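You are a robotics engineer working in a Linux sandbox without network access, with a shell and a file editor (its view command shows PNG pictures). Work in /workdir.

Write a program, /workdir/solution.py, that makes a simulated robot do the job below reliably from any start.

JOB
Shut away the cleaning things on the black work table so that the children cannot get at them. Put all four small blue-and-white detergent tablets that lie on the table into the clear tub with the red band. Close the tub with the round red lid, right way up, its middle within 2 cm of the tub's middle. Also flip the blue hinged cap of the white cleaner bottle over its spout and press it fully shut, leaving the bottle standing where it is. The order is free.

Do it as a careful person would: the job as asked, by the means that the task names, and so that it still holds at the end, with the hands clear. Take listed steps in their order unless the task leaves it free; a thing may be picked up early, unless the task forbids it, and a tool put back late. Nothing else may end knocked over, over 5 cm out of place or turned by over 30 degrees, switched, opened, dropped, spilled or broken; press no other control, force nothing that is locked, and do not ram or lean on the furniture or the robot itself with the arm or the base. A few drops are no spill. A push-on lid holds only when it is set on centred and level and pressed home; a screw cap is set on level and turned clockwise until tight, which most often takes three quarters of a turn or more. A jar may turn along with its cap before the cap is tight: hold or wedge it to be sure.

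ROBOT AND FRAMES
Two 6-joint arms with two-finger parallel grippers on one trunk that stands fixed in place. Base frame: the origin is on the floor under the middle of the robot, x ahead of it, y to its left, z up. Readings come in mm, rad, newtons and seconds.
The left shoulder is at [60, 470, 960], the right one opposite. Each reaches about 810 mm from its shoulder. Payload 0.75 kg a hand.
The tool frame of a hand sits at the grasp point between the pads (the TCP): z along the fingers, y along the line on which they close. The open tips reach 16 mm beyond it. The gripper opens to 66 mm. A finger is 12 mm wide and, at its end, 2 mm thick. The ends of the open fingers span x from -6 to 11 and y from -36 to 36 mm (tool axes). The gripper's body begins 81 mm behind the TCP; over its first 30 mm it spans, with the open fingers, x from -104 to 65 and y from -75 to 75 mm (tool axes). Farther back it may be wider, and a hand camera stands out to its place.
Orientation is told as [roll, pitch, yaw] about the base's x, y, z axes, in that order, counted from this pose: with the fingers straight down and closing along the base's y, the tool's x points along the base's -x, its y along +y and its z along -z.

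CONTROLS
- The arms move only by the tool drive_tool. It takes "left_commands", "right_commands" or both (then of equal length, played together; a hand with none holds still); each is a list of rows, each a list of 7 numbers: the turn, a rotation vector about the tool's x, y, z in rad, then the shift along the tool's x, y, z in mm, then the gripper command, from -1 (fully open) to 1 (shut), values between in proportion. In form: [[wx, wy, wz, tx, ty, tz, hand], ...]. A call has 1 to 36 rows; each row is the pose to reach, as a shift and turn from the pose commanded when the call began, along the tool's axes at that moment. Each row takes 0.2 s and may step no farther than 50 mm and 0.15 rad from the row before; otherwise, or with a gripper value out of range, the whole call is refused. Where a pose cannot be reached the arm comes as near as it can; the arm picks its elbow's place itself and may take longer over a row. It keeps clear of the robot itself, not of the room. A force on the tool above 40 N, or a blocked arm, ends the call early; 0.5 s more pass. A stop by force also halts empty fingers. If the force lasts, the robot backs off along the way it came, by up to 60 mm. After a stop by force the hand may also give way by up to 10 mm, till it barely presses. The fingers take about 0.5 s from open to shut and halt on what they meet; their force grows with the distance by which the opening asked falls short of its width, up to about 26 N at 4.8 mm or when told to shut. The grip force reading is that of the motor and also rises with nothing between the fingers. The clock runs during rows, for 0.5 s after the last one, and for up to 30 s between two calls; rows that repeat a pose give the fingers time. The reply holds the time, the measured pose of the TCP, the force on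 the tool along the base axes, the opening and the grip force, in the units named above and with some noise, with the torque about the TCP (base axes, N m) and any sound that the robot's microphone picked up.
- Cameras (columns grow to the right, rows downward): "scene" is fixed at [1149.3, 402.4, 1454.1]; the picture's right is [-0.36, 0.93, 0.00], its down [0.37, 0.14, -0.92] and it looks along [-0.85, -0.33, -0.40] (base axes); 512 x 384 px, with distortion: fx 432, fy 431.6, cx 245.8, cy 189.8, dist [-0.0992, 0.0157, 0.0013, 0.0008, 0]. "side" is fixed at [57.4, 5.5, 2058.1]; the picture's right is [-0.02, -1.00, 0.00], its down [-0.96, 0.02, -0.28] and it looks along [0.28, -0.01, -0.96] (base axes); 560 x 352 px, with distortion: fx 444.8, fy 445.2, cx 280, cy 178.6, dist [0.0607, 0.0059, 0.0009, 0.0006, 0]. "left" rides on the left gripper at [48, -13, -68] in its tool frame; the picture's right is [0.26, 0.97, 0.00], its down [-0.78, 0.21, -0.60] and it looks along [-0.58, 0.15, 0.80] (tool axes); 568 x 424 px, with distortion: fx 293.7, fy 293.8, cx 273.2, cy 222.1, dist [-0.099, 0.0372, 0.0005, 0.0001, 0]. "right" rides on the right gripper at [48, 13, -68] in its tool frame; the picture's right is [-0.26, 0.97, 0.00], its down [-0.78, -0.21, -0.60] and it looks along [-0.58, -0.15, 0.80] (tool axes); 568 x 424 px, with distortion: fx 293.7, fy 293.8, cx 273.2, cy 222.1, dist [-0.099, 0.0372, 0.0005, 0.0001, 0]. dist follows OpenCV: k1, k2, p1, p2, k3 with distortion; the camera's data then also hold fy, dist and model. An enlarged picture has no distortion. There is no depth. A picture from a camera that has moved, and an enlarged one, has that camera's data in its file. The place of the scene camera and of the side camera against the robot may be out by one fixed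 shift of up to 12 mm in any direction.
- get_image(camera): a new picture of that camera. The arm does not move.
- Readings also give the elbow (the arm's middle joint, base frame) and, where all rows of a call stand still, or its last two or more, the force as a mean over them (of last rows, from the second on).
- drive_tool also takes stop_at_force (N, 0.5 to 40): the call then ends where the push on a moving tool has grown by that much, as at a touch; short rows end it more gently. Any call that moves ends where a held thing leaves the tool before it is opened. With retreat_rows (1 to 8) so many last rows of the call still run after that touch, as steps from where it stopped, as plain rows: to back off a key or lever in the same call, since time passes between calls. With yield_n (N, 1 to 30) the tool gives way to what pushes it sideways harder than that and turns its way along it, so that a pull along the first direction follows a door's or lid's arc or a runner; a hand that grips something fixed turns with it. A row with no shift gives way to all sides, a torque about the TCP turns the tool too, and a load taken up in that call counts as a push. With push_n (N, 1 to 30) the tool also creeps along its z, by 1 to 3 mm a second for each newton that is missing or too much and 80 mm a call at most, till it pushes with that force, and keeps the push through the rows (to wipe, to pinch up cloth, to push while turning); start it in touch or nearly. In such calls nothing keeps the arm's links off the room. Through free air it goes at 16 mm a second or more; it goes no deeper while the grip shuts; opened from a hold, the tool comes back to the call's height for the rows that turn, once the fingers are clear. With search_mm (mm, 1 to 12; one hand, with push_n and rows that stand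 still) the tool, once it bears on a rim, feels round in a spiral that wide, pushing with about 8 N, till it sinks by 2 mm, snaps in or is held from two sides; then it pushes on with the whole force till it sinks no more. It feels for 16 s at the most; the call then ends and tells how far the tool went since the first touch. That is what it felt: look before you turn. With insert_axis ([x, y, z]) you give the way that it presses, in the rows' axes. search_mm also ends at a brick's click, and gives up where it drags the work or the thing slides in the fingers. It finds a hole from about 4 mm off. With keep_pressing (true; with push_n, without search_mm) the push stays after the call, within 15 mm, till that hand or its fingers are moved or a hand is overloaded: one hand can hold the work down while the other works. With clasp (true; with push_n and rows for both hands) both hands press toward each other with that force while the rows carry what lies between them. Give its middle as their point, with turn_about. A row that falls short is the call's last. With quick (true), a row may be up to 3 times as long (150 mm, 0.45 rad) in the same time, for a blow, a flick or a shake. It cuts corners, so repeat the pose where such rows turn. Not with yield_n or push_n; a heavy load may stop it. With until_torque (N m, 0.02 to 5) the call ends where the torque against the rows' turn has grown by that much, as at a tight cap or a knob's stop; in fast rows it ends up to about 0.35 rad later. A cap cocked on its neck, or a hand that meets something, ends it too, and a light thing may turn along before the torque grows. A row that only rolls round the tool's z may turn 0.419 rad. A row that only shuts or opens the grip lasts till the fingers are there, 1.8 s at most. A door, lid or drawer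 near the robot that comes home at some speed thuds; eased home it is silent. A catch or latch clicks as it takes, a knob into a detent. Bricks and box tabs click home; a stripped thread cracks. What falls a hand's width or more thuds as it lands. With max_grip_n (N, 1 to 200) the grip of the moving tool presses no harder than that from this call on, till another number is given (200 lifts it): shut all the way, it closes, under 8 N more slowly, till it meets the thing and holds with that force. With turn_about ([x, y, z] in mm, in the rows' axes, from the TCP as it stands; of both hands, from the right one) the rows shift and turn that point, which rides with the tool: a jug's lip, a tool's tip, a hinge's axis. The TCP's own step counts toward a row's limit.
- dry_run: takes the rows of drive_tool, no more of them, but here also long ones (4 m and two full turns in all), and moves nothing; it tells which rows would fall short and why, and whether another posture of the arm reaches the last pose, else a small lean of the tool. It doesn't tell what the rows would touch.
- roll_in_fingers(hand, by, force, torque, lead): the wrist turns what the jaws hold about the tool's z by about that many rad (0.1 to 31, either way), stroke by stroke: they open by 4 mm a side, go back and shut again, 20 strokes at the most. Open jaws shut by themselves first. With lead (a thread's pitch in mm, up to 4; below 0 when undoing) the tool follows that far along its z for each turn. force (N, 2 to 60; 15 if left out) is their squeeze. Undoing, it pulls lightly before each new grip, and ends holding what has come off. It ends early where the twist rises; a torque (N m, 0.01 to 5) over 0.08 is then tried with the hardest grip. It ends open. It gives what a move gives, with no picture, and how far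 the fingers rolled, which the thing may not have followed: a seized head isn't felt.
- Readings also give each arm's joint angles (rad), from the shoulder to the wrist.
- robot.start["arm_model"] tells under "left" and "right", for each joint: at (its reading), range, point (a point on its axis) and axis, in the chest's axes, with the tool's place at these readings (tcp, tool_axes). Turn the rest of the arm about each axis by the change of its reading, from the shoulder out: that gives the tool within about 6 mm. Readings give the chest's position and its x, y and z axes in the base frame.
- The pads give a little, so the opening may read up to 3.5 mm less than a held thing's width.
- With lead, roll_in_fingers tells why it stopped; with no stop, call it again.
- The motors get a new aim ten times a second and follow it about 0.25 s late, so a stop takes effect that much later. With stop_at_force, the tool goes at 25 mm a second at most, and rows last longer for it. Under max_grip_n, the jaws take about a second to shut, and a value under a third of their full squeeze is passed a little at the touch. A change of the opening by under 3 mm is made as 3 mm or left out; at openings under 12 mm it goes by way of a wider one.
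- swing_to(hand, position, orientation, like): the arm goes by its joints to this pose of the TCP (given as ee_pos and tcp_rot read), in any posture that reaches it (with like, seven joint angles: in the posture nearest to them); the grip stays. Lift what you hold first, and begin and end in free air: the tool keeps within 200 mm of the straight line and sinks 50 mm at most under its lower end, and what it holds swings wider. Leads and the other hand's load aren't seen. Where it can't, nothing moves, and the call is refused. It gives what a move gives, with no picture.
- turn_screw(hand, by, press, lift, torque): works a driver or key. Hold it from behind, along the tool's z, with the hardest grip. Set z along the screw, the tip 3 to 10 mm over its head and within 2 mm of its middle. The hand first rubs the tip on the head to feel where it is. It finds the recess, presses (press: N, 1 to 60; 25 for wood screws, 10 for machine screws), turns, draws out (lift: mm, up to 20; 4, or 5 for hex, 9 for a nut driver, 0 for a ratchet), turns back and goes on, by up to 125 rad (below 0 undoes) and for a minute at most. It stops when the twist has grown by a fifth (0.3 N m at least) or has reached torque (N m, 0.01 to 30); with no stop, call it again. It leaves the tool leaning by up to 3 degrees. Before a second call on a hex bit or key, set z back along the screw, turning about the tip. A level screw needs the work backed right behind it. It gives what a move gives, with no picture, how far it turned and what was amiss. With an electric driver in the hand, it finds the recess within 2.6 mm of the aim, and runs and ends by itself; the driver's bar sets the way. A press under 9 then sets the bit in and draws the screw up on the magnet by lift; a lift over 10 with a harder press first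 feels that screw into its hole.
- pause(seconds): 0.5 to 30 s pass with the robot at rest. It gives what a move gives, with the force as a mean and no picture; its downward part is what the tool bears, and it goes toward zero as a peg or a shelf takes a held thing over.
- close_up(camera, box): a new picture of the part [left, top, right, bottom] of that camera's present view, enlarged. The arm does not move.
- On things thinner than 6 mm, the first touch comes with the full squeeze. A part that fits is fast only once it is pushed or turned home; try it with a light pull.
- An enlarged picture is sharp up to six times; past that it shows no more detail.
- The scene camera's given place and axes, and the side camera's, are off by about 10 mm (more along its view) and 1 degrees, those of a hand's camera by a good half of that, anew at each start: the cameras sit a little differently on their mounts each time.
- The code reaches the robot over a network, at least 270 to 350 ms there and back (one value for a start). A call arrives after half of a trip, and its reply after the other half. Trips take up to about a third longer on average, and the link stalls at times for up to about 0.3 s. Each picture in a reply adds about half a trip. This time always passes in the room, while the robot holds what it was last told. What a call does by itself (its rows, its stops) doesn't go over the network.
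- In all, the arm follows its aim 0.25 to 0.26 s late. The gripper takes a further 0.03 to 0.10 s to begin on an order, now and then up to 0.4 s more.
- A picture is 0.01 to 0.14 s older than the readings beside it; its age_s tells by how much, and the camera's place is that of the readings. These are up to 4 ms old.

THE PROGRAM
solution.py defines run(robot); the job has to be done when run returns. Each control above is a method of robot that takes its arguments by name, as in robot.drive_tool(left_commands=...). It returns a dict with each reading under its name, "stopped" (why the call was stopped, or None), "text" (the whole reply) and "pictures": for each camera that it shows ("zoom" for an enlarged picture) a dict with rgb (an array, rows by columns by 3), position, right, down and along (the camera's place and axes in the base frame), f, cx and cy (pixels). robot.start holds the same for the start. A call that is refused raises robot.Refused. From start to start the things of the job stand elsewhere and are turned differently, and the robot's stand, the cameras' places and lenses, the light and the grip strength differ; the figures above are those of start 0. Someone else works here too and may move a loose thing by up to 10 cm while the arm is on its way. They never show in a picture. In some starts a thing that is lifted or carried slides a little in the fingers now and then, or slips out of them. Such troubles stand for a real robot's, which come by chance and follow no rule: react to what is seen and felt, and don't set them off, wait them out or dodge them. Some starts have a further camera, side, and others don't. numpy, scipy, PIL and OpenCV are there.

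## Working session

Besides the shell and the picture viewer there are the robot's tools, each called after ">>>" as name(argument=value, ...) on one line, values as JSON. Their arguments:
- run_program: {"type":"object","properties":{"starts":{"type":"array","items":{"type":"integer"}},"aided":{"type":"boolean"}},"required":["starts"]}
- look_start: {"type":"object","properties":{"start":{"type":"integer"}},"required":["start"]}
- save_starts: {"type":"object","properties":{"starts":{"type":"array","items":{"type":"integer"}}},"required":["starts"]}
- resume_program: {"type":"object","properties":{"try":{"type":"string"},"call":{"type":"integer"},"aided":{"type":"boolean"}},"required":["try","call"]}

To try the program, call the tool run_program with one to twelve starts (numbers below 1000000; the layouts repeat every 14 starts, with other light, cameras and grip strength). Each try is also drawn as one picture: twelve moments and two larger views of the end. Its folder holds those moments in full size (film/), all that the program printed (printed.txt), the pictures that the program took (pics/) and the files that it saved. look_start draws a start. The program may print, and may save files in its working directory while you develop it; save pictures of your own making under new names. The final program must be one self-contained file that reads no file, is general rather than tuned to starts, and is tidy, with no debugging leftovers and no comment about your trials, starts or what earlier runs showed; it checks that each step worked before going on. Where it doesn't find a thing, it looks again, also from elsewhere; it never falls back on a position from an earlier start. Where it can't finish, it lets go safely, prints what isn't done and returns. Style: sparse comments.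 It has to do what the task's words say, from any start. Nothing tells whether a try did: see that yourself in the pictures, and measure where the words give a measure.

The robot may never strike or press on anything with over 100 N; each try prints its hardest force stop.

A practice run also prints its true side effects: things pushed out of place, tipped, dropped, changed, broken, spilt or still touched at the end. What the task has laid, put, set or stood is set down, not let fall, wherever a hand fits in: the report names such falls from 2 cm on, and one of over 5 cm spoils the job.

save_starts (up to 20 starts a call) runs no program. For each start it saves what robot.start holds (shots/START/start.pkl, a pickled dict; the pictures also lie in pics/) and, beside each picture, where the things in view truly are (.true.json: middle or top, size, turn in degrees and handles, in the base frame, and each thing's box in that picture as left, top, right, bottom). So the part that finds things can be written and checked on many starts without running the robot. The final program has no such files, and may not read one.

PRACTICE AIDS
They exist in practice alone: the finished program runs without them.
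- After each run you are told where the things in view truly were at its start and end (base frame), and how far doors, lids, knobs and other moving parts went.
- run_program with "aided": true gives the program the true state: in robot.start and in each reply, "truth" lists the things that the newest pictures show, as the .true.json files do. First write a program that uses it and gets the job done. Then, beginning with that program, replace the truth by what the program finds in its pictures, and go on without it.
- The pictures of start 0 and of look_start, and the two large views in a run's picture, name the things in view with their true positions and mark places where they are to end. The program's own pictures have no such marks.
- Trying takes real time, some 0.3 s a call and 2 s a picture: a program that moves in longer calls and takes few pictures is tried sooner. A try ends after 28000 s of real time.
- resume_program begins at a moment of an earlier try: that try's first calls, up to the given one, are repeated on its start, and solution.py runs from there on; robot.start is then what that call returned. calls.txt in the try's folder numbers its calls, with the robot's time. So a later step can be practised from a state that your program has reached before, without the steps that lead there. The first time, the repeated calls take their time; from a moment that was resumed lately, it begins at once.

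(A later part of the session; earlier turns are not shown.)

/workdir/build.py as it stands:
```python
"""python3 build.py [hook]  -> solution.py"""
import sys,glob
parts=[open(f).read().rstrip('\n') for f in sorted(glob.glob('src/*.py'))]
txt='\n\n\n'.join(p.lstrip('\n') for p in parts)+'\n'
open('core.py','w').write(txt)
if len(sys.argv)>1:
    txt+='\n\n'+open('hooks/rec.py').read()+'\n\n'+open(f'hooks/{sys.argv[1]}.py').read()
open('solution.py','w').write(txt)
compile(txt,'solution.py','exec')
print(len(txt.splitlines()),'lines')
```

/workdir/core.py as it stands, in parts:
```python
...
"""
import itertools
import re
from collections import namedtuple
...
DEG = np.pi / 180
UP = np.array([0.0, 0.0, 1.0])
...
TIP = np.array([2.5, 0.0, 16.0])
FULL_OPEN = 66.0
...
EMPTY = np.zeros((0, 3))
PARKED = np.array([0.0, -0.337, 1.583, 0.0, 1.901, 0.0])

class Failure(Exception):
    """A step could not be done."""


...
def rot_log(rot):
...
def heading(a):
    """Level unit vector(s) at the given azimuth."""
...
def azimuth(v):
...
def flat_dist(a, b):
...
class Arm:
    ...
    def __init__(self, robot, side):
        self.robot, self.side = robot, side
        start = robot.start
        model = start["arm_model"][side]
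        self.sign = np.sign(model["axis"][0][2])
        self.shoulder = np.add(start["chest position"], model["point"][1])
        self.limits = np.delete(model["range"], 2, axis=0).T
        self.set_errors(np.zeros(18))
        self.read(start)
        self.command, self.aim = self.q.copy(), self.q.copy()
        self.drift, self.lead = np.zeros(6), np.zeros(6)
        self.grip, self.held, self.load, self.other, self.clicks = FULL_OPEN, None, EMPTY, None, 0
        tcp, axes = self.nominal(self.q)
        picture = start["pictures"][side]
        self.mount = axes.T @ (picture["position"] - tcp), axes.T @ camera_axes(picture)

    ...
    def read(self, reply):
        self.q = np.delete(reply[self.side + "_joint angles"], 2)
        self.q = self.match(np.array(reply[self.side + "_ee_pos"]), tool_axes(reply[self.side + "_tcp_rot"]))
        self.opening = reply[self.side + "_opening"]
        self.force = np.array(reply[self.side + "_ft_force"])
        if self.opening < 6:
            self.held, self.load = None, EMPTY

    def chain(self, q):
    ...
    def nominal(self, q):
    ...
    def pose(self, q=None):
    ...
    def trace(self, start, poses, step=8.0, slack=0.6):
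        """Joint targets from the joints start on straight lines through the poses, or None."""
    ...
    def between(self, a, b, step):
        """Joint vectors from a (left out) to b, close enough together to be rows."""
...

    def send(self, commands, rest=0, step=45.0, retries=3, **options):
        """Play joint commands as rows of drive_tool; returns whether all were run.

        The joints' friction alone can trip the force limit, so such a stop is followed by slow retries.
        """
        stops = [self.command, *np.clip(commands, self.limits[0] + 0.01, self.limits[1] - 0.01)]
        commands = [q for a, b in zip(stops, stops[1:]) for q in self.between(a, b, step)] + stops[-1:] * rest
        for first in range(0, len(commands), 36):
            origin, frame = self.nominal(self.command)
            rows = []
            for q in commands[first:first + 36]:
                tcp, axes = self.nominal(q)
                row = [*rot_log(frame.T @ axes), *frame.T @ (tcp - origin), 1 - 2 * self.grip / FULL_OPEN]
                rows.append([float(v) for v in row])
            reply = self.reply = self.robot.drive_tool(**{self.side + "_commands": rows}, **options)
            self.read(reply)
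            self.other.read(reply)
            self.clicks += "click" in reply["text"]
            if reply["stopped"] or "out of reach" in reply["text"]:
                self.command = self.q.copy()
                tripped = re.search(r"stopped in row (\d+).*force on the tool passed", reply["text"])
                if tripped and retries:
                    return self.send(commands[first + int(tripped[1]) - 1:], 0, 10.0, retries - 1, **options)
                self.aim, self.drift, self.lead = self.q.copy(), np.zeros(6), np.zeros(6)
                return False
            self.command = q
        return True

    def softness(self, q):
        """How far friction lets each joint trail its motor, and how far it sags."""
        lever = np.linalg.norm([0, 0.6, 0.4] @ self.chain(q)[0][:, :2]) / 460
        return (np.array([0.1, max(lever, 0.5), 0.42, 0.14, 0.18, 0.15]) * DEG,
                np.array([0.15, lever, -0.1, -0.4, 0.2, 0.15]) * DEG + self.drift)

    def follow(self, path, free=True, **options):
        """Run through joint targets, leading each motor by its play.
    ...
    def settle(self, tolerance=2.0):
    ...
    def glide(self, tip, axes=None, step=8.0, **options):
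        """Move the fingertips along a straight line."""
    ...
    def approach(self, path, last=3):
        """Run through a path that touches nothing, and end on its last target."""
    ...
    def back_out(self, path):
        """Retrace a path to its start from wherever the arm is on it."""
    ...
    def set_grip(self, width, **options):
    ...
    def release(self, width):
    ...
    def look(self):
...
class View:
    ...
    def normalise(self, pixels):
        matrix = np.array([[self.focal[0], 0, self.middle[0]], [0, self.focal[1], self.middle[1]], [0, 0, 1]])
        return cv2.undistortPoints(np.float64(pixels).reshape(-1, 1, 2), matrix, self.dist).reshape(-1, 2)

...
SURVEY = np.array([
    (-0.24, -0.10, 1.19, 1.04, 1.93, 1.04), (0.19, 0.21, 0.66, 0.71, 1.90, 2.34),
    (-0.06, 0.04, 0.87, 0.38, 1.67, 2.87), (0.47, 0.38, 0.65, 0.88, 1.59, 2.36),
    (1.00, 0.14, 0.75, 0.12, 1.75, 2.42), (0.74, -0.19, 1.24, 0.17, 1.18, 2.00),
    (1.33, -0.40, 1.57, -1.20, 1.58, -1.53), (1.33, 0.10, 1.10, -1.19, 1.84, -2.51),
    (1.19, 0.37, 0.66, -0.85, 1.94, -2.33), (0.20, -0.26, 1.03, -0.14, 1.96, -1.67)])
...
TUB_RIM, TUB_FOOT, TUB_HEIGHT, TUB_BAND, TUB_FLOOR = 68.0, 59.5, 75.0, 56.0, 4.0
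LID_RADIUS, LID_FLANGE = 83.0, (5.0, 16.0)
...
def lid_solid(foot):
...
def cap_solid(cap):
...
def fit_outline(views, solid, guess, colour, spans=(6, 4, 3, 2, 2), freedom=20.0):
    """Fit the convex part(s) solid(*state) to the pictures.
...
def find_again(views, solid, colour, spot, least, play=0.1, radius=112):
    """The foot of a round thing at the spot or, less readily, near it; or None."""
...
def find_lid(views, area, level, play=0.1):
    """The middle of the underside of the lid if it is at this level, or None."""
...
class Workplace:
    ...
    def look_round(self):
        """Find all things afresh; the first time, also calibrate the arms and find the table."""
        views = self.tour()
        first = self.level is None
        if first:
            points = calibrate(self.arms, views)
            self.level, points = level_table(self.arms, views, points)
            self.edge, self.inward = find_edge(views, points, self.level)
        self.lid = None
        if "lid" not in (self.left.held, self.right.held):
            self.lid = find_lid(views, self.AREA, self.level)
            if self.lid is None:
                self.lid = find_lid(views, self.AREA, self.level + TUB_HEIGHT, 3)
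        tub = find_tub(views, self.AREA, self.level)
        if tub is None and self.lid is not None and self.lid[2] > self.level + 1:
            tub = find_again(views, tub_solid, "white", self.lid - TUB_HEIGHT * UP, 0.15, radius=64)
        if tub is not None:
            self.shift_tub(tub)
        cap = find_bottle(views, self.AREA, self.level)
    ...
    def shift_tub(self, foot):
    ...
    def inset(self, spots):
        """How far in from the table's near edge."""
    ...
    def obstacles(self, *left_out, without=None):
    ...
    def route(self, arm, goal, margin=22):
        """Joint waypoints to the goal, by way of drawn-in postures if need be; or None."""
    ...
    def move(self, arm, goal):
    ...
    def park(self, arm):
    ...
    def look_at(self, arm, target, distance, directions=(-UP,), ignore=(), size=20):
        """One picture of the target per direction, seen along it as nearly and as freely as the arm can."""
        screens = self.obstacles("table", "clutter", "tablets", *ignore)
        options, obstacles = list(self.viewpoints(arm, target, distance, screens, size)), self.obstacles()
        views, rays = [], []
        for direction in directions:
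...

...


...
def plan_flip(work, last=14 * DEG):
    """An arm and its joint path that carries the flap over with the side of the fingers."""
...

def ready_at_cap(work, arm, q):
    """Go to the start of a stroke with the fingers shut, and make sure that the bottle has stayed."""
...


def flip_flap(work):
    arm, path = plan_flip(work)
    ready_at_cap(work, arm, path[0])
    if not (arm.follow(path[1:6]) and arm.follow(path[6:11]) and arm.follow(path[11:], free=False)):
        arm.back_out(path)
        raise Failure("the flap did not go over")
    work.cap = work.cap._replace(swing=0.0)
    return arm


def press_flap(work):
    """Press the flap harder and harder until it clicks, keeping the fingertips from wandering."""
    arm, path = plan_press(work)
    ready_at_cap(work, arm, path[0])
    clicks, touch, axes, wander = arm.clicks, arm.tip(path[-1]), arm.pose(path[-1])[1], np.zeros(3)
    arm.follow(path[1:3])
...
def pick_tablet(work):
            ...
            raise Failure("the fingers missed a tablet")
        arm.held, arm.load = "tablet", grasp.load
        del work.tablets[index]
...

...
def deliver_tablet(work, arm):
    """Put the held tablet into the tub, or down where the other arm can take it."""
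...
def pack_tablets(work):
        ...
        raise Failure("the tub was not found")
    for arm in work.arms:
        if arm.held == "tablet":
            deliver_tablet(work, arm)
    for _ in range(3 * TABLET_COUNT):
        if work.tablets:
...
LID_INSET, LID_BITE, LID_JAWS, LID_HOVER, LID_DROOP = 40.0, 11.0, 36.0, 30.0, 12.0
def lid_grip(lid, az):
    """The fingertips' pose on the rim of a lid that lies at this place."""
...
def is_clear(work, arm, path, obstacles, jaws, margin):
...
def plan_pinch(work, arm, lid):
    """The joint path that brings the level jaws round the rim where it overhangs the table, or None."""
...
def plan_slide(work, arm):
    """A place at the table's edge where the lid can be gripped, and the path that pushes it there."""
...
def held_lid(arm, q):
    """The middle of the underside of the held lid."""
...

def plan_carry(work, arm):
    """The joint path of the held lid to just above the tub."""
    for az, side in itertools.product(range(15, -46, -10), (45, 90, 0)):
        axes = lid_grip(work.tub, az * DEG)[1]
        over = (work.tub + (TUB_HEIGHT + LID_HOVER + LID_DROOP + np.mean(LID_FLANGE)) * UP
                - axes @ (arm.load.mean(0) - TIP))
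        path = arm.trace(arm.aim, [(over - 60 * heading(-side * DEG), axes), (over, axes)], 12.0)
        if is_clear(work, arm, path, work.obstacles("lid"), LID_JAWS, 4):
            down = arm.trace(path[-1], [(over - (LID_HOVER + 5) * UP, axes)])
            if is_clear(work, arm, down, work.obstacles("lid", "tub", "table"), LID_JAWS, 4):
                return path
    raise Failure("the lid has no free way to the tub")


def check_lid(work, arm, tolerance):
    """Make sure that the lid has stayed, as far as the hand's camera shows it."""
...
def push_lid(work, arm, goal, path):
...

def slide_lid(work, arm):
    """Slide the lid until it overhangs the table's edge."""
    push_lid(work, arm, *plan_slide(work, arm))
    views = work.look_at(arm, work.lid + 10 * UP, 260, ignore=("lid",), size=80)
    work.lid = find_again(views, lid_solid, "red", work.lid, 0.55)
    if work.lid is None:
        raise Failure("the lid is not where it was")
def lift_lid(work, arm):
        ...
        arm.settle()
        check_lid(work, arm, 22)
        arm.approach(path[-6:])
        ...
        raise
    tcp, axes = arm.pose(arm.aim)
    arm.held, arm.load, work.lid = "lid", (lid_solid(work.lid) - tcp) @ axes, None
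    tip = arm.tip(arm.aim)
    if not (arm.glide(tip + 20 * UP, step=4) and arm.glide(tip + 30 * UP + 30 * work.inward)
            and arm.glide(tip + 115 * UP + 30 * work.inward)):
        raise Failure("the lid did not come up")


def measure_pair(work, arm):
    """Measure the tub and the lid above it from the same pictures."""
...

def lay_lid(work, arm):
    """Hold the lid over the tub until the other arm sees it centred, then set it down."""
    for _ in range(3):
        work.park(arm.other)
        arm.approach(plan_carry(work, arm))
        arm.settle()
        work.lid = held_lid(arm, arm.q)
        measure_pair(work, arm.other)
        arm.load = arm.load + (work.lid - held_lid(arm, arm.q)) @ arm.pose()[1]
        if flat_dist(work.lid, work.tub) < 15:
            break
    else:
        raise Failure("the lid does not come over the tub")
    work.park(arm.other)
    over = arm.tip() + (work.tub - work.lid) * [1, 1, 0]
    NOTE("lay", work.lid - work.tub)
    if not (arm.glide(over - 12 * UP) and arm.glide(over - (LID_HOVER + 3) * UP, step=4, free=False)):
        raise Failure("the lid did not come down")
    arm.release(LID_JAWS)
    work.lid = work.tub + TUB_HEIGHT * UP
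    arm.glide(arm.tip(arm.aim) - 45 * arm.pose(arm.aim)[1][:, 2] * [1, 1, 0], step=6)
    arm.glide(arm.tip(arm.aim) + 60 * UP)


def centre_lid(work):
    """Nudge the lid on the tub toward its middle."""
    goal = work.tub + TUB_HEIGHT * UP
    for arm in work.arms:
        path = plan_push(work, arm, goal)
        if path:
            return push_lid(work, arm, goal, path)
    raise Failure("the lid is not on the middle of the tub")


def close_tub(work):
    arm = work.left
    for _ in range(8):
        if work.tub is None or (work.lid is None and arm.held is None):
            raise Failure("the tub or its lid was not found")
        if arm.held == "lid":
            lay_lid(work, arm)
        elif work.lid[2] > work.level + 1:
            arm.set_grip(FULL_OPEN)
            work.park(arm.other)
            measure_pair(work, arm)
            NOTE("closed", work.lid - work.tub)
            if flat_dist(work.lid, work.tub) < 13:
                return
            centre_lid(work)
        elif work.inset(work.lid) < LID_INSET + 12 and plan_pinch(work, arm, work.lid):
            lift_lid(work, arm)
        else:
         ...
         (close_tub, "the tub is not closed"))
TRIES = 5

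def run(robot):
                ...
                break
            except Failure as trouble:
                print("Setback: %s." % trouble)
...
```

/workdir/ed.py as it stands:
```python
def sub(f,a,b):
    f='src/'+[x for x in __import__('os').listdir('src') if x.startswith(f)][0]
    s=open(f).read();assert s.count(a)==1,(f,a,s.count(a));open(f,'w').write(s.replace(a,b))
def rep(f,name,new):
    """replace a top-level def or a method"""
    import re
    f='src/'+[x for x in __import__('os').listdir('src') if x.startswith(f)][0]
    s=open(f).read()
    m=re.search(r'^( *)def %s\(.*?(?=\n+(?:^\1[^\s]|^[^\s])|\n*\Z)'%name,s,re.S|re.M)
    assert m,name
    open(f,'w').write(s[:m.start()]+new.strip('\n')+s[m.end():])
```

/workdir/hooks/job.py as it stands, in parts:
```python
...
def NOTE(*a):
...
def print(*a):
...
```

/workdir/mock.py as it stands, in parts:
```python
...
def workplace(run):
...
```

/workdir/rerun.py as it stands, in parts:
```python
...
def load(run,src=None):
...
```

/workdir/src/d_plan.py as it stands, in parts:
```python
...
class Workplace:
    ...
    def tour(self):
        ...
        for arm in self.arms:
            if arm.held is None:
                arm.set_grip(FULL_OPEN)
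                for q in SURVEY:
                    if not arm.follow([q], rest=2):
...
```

```bash
cd /workdir && python3 - <<'EOF'
from ed import *
# --- core: put-back memory, re-read after a stop
sub('a_','''        self.grip, self.held, self.load, self.other, self.clicks = FULL_OPEN, None, EMPTY, None, 0
''','''        self.grip, self.held, self.load, self.other, self.clicks = FULL_OPEN, None, EMPTY, None, 0
''')
sub('a_','''                self.aim, self.drift, self.lead = self.q.copy(), np.zeros(6), np.zeros(6)
                return False
''','''                if self.held:
                    self.read(self.robot.pause(seconds=1.5))
                self.aim, self.drift, self.lead = self.q.copy(), np.zeros(6), np.zeros(6)
                return False
''')
sub('a_','reply = self.reply = self.robot','reply = self.robot')
sub('a_','''class Failure(Exception):''','''# What a hand holds, and the ways down to where it lay and out from there.
Hold = namedtuple("Hold", "name jaws way_down way_out")


class Failure(Exception):''')
sub('d_','''        self.lid = None
        if "lid" not in (self.left.held, self.right.held):
            self.lid = find_lid(views, self.AREA, self.level)
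            if self.lid is None:
                self.lid = find_lid(views, self.AREA, self.level + TUB_HEIGHT, 3)
''','''        self.lid = find_lid(views, self.AREA, self.level)
        if self.lid is None:
            self.lid = find_lid(views, self.AREA, self.level + TUB_HEIGHT, 3)
''')
rep('d_','tour','''
    def put_back(self, arm):
        """Set what the arm holds down where it was taken from."""
        hold = arm.held
        if hold:
            self.park(arm.other)
            arm.follow(self.route(arm, hold.way_down[0]) or hold.way_down[:1])
            arm.follow(hold.way_down, free=False, step=10.0)
            arm.release(hold.jaws)
            arm.back_out(hold.way_out)

    def rest(self):
        for arm in self.arms:
            self.put_back(arm)
        for arm in self.arms:
            self.park(arm)

    def tour(self):
        """Pictures of the whole table from both hands."""
        self.rest()
        views = []
        for arm in self.arms:
            arm.set_grip(FULL_OPEN)
            for q in SURVEY:
                if not arm.follow([q], rest=2):
                    raise Failure("the %s arm was stopped while looking round" % arm.side)
                views.append(arm.look())
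            arm.follow([PARKED])
        return views
''')
sub('d_','''        screens = self.obstacles("table", "clutter", "tablets", *ignore)
''','''        if not arm.held:
            arm.set_grip(FULL_OPEN)
        screens = self.obstacles("table", "clutter", "tablets", *ignore)
''')
sub('f_','''arm.held, arm.load = "tablet", grasp.load''','''arm.held, arm.load = Hold("tablet", grasp.jaws, grasp.path, grasp.path), grasp.load''')
sub('f_','''    for arm in work.arms:
        if arm.held == "tablet":
            deliver_tablet(work, arm)
''','')
sub('h_','''    for arm in work.arms:
        work.park(arm)
''','''    work.rest()
''')
sub('h_','TRIES = 5','TRIES = 6')
sub('h_','except Failure as trouble','except (Failure, robot.Refused) as trouble')
# --- cap: last look
rep('e_','ready_at_cap','''
def check_cap(work, arm):
    """Make sure that the bottle has stayed, as far as the hand's camera shows it."""
    cap, view = work.cap, arm.look()
    fits = [fit_outline([view], lambda *top: cap_solid(cap._replace(top=np.array(top))), cap.top, colour,
                        (9, 6, 4, 2), np.array([20, 20, 3])) for colour in ("blue", "dark")]
    top, support, seen = max(fits, key=lambda fit: fit[1])
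    NOTE("ready", top - cap.top, support, seen)
    if seen > 0.5 and (support < 0.35 or flat_dist(top, cap.top) > 7):
        raise Failure("the bottle is not where it was")


def ready_at_cap(work, arm, q):
    work.park(arm.other)
    arm.set_grip(0, max_grip_n=200)
    work.move(arm, q)
    arm.settle()
    check_cap(work, arm)
''')
rep('e_','flip_flap','''
def flip_flap(work):
    arm, path = plan_flip(work)
    ready_at_cap(work, arm, path[0])
    try:
        arm.approach(path[:11], 5)
        check_cap(work, arm)
        if not arm.follow(path[11:], free=False):
            raise Failure("the flap did not go over")
    except Failure:
        arm.back_out(path)
        raise
    work.cap = work.cap._replace(swing=0.0)
    return arm
''')
# --- lid
rep('g_','plan_carry','''
def plan_carry(work, arm):
    """Joint paths of the held lid: to a place beside the tub, and from there down onto it."""
    for az, side in itertools.product(range(15, -46, -10), (35, 70, 0)):
        axes = lid_grip(work.tub, az * DEG)[1]
        over = (work.tub + (TUB_HEIGHT + LID_HOVER + LID_DROOP + np.mean(LID_FLANGE)) * UP
                - axes @ (arm.load.mean(0) - TIP))
        there = arm.trace(arm.aim, [(over - 100 * heading((az - side) * DEG), axes)], 12.0)
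        onto = there and arm.trace(there[-1], [(over, axes), (over - (LID_HOVER + 3) * UP, axes)], 6.0)
        if (is_clear(work, arm, there, work.obstacles("lid"), LID_JAWS, 4)
                and is_clear(work, arm, onto, work.obstacles("lid", "tub", "table"), LID_JAWS, 4)):
            return there, onto
    raise Failure("the lid has no free way to the tub")
''')
sub('g_','''    tcp, axes = arm.pose(arm.aim)
    arm.held, arm.load, work.lid = "lid", (lid_solid(work.lid) - tcp) @ axes, None
    tip = arm.tip(arm.aim)
    if not (arm.glide(tip + 20 * UP, step=4) and arm.glide(tip + 30 * UP + 30 * work.inward)
            and arm.glide(tip + 115 * UP + 30 * work.inward)):
        raise Failure("the lid did not come up")
''','''    (tcp, axes), tip = arm.pose(arm.aim), arm.tip(arm.aim)
    lift = arm.trace(arm.aim, [(tip + rise * UP + shift * work.inward, axes)
                               for rise, shift in ((20, 0), (30, 30), (115, 30))], 6.0, 0.2) or path[-1:]
    arm.held, arm.load, work.lid = Hold("lid", LID_JAWS, lift[::-1], path), (lid_solid(work.lid) - tcp) @ axes, None
    if not arm.follow(lift):
        raise Failure("the lid did not come up")
''')
rep('g_','measure_pair','''
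def measure_lid(work, arm, play):
    """Measure the lid's place again, from above."""
    views = work.look_at(arm, work.lid + 10 * UP, 260, [-UP] * (1 + (play > 1)), ignore=("lid", "tub"), size=80)
    work.lid = find_again(views, lid_solid, "red", work.lid, 0.45, play)
    if work.lid is None:
        raise Failure("the lid is not where it was")
''')
rep('g_','slide_lid','''
def slide_lid(work, arm):
    """Slide the lid until it overhangs the table's edge."""
    push_lid(work, arm, *plan_slide(work, arm))
    measure_lid(work, arm, 0.1)
''')
rep('g_','lay_lid','''
def lay_lid(work, arm):
    """Carry the lid to the tub, see how it hangs in the fingers, and set it down."""
    arm.approach(plan_carry(work, arm)[0])
    work.lid = held_lid(arm, arm.q)
    measure_lid(work, arm.other, 4)
    arm.load = arm.load + (work.lid - held_lid(arm, arm.q)) @ arm.pose()[1]
    work.park(arm.other)
    for _ in range(3):
        before, foot = work.tub, find_again([arm.look()], tub_solid, "white", work.tub, 0.4)
        if foot is None:
            raise Failure("the tub is not where it was")
        work.shift_tub(foot)
        there, onto = plan_carry(work, arm)
        if flat_dist(foot, before) < 10:
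            break
        arm.approach(there)
    if not (arm.follow(there[1:] + onto[1:-6]) and arm.follow(onto[-6:-4]) and arm.follow(onto[-4:], free=False)):
        raise Failure("the lid did not come down on the tub")
    arm.release(LID_JAWS)
    work.lid = work.tub + TUB_HEIGHT * UP
    arm.glide(arm.tip(arm.aim) - 45 * arm.pose(arm.aim)[1][:, 2] * [1, 1, 0], step=6)
    arm.glide(arm.tip(arm.aim) + 60 * UP)


def lid_offset(work, arm):
    """Measure how far the lid on the tub is from its middle."""
    work.park(arm.other)
    directions = heading(azimuth(work.tub - arm.shoulder) + np.array([0.5, -0.5])) - 0.4 * UP
    views = work.look_at(arm, work.tub + 35 * UP, 230, directions, ignore=("lid", "tub"), size=70)
    foot = find_again(views, tub_solid, "white", work.tub, 0.25)
    if foot is None:
        raise Failure("the tub is not where it was")
    work.shift_tub(foot)
    measure_lid(work, arm, 4)
    NOTE("closed", work.lid - work.tub)
    return flat_dist(work.lid, work.tub)
''')
rep('g_','close_tub','''
def close_tub(work):
    arm = work.left
    if work.tub is None or work.lid is None:
        raise Failure("the tub or its lid was not found")
    for _ in range(6):
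        if work.lid[2] > work.level + 1:
            if lid_offset(work, arm) < 14:
                return
            centre_lid(work)
        elif work.inset(work.lid) < LID_INSET + 12 and plan_pinch(work, arm, work.lid):
            lift_lid(work, arm)
            lay_lid(work, arm)
        else:
            slide_lid(work, arm)
    raise Failure("the lid is not on the tub")
''')
sub('g_','check_lid(work, arm, 22)','check_lid(work, arm, 30)')
EOF
python3 build.py job
cat > t.py <<'EOF'
from mock import *
core.NOTE=lambda *a:None
from core import *
for k in range(14):
    w=workplace('sv/%d'%k);w.tablets=[];w.cap=w.cap._replace(swing=0.)
    try:
        t=time.time();g,p=plan_slide(w,w.left);w.lid=g;a=w.left
        p=plan_pinch(w,a,g);a.follow(p);tcp,axes=a.pose(a.aim);a.held,a.load='lid',(lid_solid(w.lid)-tcp)@axes;w.lid=None;a.opening=a.grip=13
        a.glide(a.tip(a.aim)+115*UP+30*w.inward)
        there,onto=plan_carry(w,a);a.approach(there);w.lid=held_lid(a,a.q)
        vs=w.look_at(w.right,w.lid+10*UP,260,[-UP]*2,ignore=('lid','tub'),size=80)
        out=[np.round(e-w.lid) for e,ax in vs];r=w.route(w.right,PARKED)
        w.park(w.right);a.follow(onto);a.held,a.load=None,EMPTY;a.opening=66;w.lid=w.tub+75*UP
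        a.glide(a.tip(a.aim) - 45 * a.pose(a.aim)[1][:, 2] * [1, 1, 0], step=6);a.glide(a.tip(a.aim) + 60 * UP)
        d=heading(azimuth(w.tub-a.shoulder)+np.array([.5,-.5]))-.4*UP
        vs=w.look_at(a,w.tub+35*UP,230,d,ignore=('lid','tub'),size=70)
        print(k,w.tub,out,r and len(r),[np.round(e-w.tub) for e,ax in vs],round(time.time()-t,1))
    except Failure as e: print(k,e)
EOF
python3 t.py | sed 's/np.float64//g;s/array//g'
```

```text
1723 lines
0 [518.33  74.   929.43] [([ -14., -154.,  219.]), ([-67., -91., 244.])] 1 [([-217.,   28.,  106.]), ([-66., 205., 115.])] 1.0
1 [500.37 -36.82 926.57] [([  14., -122.,  239.]), ([-72., -86., 245.])] 1 [([-193.,   72.,  137.]), ([-36., 212., 116.])] 1.0
2 [501.92 147.45 926.41] [([  30., -228.,  258.]), ([ -59., -219.,  136.])] 2 [([-193.,   18.,  158.]), ([-88., 180., 148.])] 1.0
3 [587.95  89.27 931.23] [([ -54., -207.,  158.]), ([ -73., -161.,  201.])] 1 [([-218.,   10.,  106.]), ([-84., 199., 115.])] 1.0
4 [493.   119.92 928.61] [([  -3., -188.,  189.]), ([-103.,  -84.,  233.])] 1 [([-218.,   21.,  106.]), ([-79., 183., 149.])] 1.0
5 [503.45  63.36 929.73] [([-66., -92., 244.]), ([ -15., -188.,  190.])] 2 [([-199.,   51.,  138.]), ([-60., 207., 114.])] 0.9
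6 [523.51 129.38 926.98] [([ -65., -173.,  193.]), ([  25., -230.,  256.])] 1 [([-205.,   26.,  137.]), ([-81., 199., 118.])] 0.9
7 [528.65 168.05 933.43] [([ -29., -197.,  177.]), ([-119., -129.,  202.])] 1 [([-194.,    4.,  158.]), ([-93., 194., 117.])] 1.0
8 [474.47  80.93 923.74] [([  -5., -155.,  219.]), ([ -25., -224.,  140.])] 1 [([-208.,   44.,  121.]), ([-57., 207., 117.])] 1.0
9 [562.47  72.9  929.11] [([ -27., -187.,  189.]), ([-103., -158.,  189.])] 1 [([-193.,   22.,  158.]), ([-74., 201., 118.])] 0.9
10 [515.83  85.93 931.91] [([ -12., -156.,  217.]), ([-64., -93., 244.])] 1 [([-202.,   42.,  137.]), ([-70., 204., 116.])] 1.0
11 [452.65 117.35 928.56] [([   1., -156.,  218.]), ([ -15., -225.,  140.])] 1 [([-200.,   46.,  138.]), ([-54., 201., 132.])] 0.9
12 [603.56  95.65 927.29] [([ -53., -206.,  160.]), ([ -76., -157.,  203.])] 1 [([-204.,   21.,  139.]), ([-92., 177., 149.])] 1.0
13 [517.31  85.11 927.9 ] [([ -14., -154.,  219.]), ([ -38., -222.,  140.])] 2 [([-217.,   26.,  106.]), ([-68., 204., 115.])] 0.9
```

```bash
cd /workdir && python3 - <<'EOF'
from ed import *
sub('a_','''        if self.opening < 6:
            self.held, self.load = None, EMPTY
''','')
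rep('a_','send','''
    def send(self, commands, rest=0, step=45.0, retries=3, **options):
        """Play joint commands as rows of drive_tool; returns whether all were run.

        The joints' friction alone can trip the force limit, so such a stop is followed by slow retries.
        """
        stops = [self.command, *np.clip(commands, self.limits[0] + 0.01, self.limits[1] - 0.01)]
        commands = [q for a, b in zip(stops, stops[1:]) for q in self.between(a, b, step)] + stops[-1:] * rest
        for first in range(0, len(commands), 36):
            origin, frame = self.nominal(self.command)
            rows = []
            for q in commands[first:first + 36]:
                tcp, axes = self.nominal(q)
                row = [*rot_log(frame.T @ axes), *frame.T @ (tcp - origin), 1 - 2 * self.grip / FULL_OPEN]
                rows.append([float(v) for v in row])
            reply = self.robot.drive_tool(**{self.side + "_commands": rows}, **options)
            stopped = reply["stopped"] or "out of reach" in reply["text"]
            self.clicks += "click" in reply["text"]
            readings = self.robot.pause(seconds=1.5) if stopped and self.held else reply
            self.read(readings)
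            self.other.read(readings)
            self.command = self.q.copy() if stopped else q
            for arm in (self, self.other):
                if arm.held and arm.opening < 6:
                    name, arm.held, arm.load, self.aim = arm.held.name, None, EMPTY, self.q.copy()
                    raise Failure("the %s slipped out" % name)
            if stopped:
                tripped = re.search(r"stopped in row (\\d+).*force on the tool passed", reply["text"])
                if tripped and retries:
                    return self.send(commands[first + int(tripped[1]) - 1:], 0, 10.0, retries - 1, **options)
                self.aim, self.drift, self.lead = self.q.copy(), np.zeros(6), np.zeros(6)
                return False
        return True
''')
sub('f_','''    if arm.held is None:
        raise Failure("a tablet slipped out")
''','')
sub('d_','''            arm.follow(self.route(arm, hold.way_down[0]) or hold.way_down[:1])
            arm.follow(hold.way_down, free=False, step=10.0)
''','''            with contextlib.suppress(Failure):
                arm.follow(self.route(arm, hold.way_down[0]) or hold.way_down[:1])
                arm.follow(hold.way_down, free=False, step=10.0)
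''')
sub('a_','import itertools\n','import contextlib\nimport itertools\n')
sub('d_','''            self.park(arm.other)
            with''','''            with''')
sub('d_','''Failure):
                arm.follow(self.route(arm, hold''','''Failure):
                self.park(arm.other)
                arm.follow(self.route(arm, hold''')
EOF
python3 build.py job; sed -n '/def put_back/,/def tour/p' src/d_plan.py
```

```text
1724 lines
    def put_back(self, arm):
        """Set what the arm holds down where it was taken from."""
        hold = arm.held
        if hold:
            with contextlib.suppress(Failure):
                self.park(arm.other)
                arm.follow(self.route(arm, hold.way_down[0]) or hold.way_down[:1])
                arm.follow(hold.way_down, free=False, step=10.0)
            arm.release(hold.jaws)
            arm.back_out(hold.way_out)

    def rest(self):
        for arm in self.arms:
            self.put_back(arm)
        for arm in self.arms:
            self.park(arm)

    def tour(self):
```

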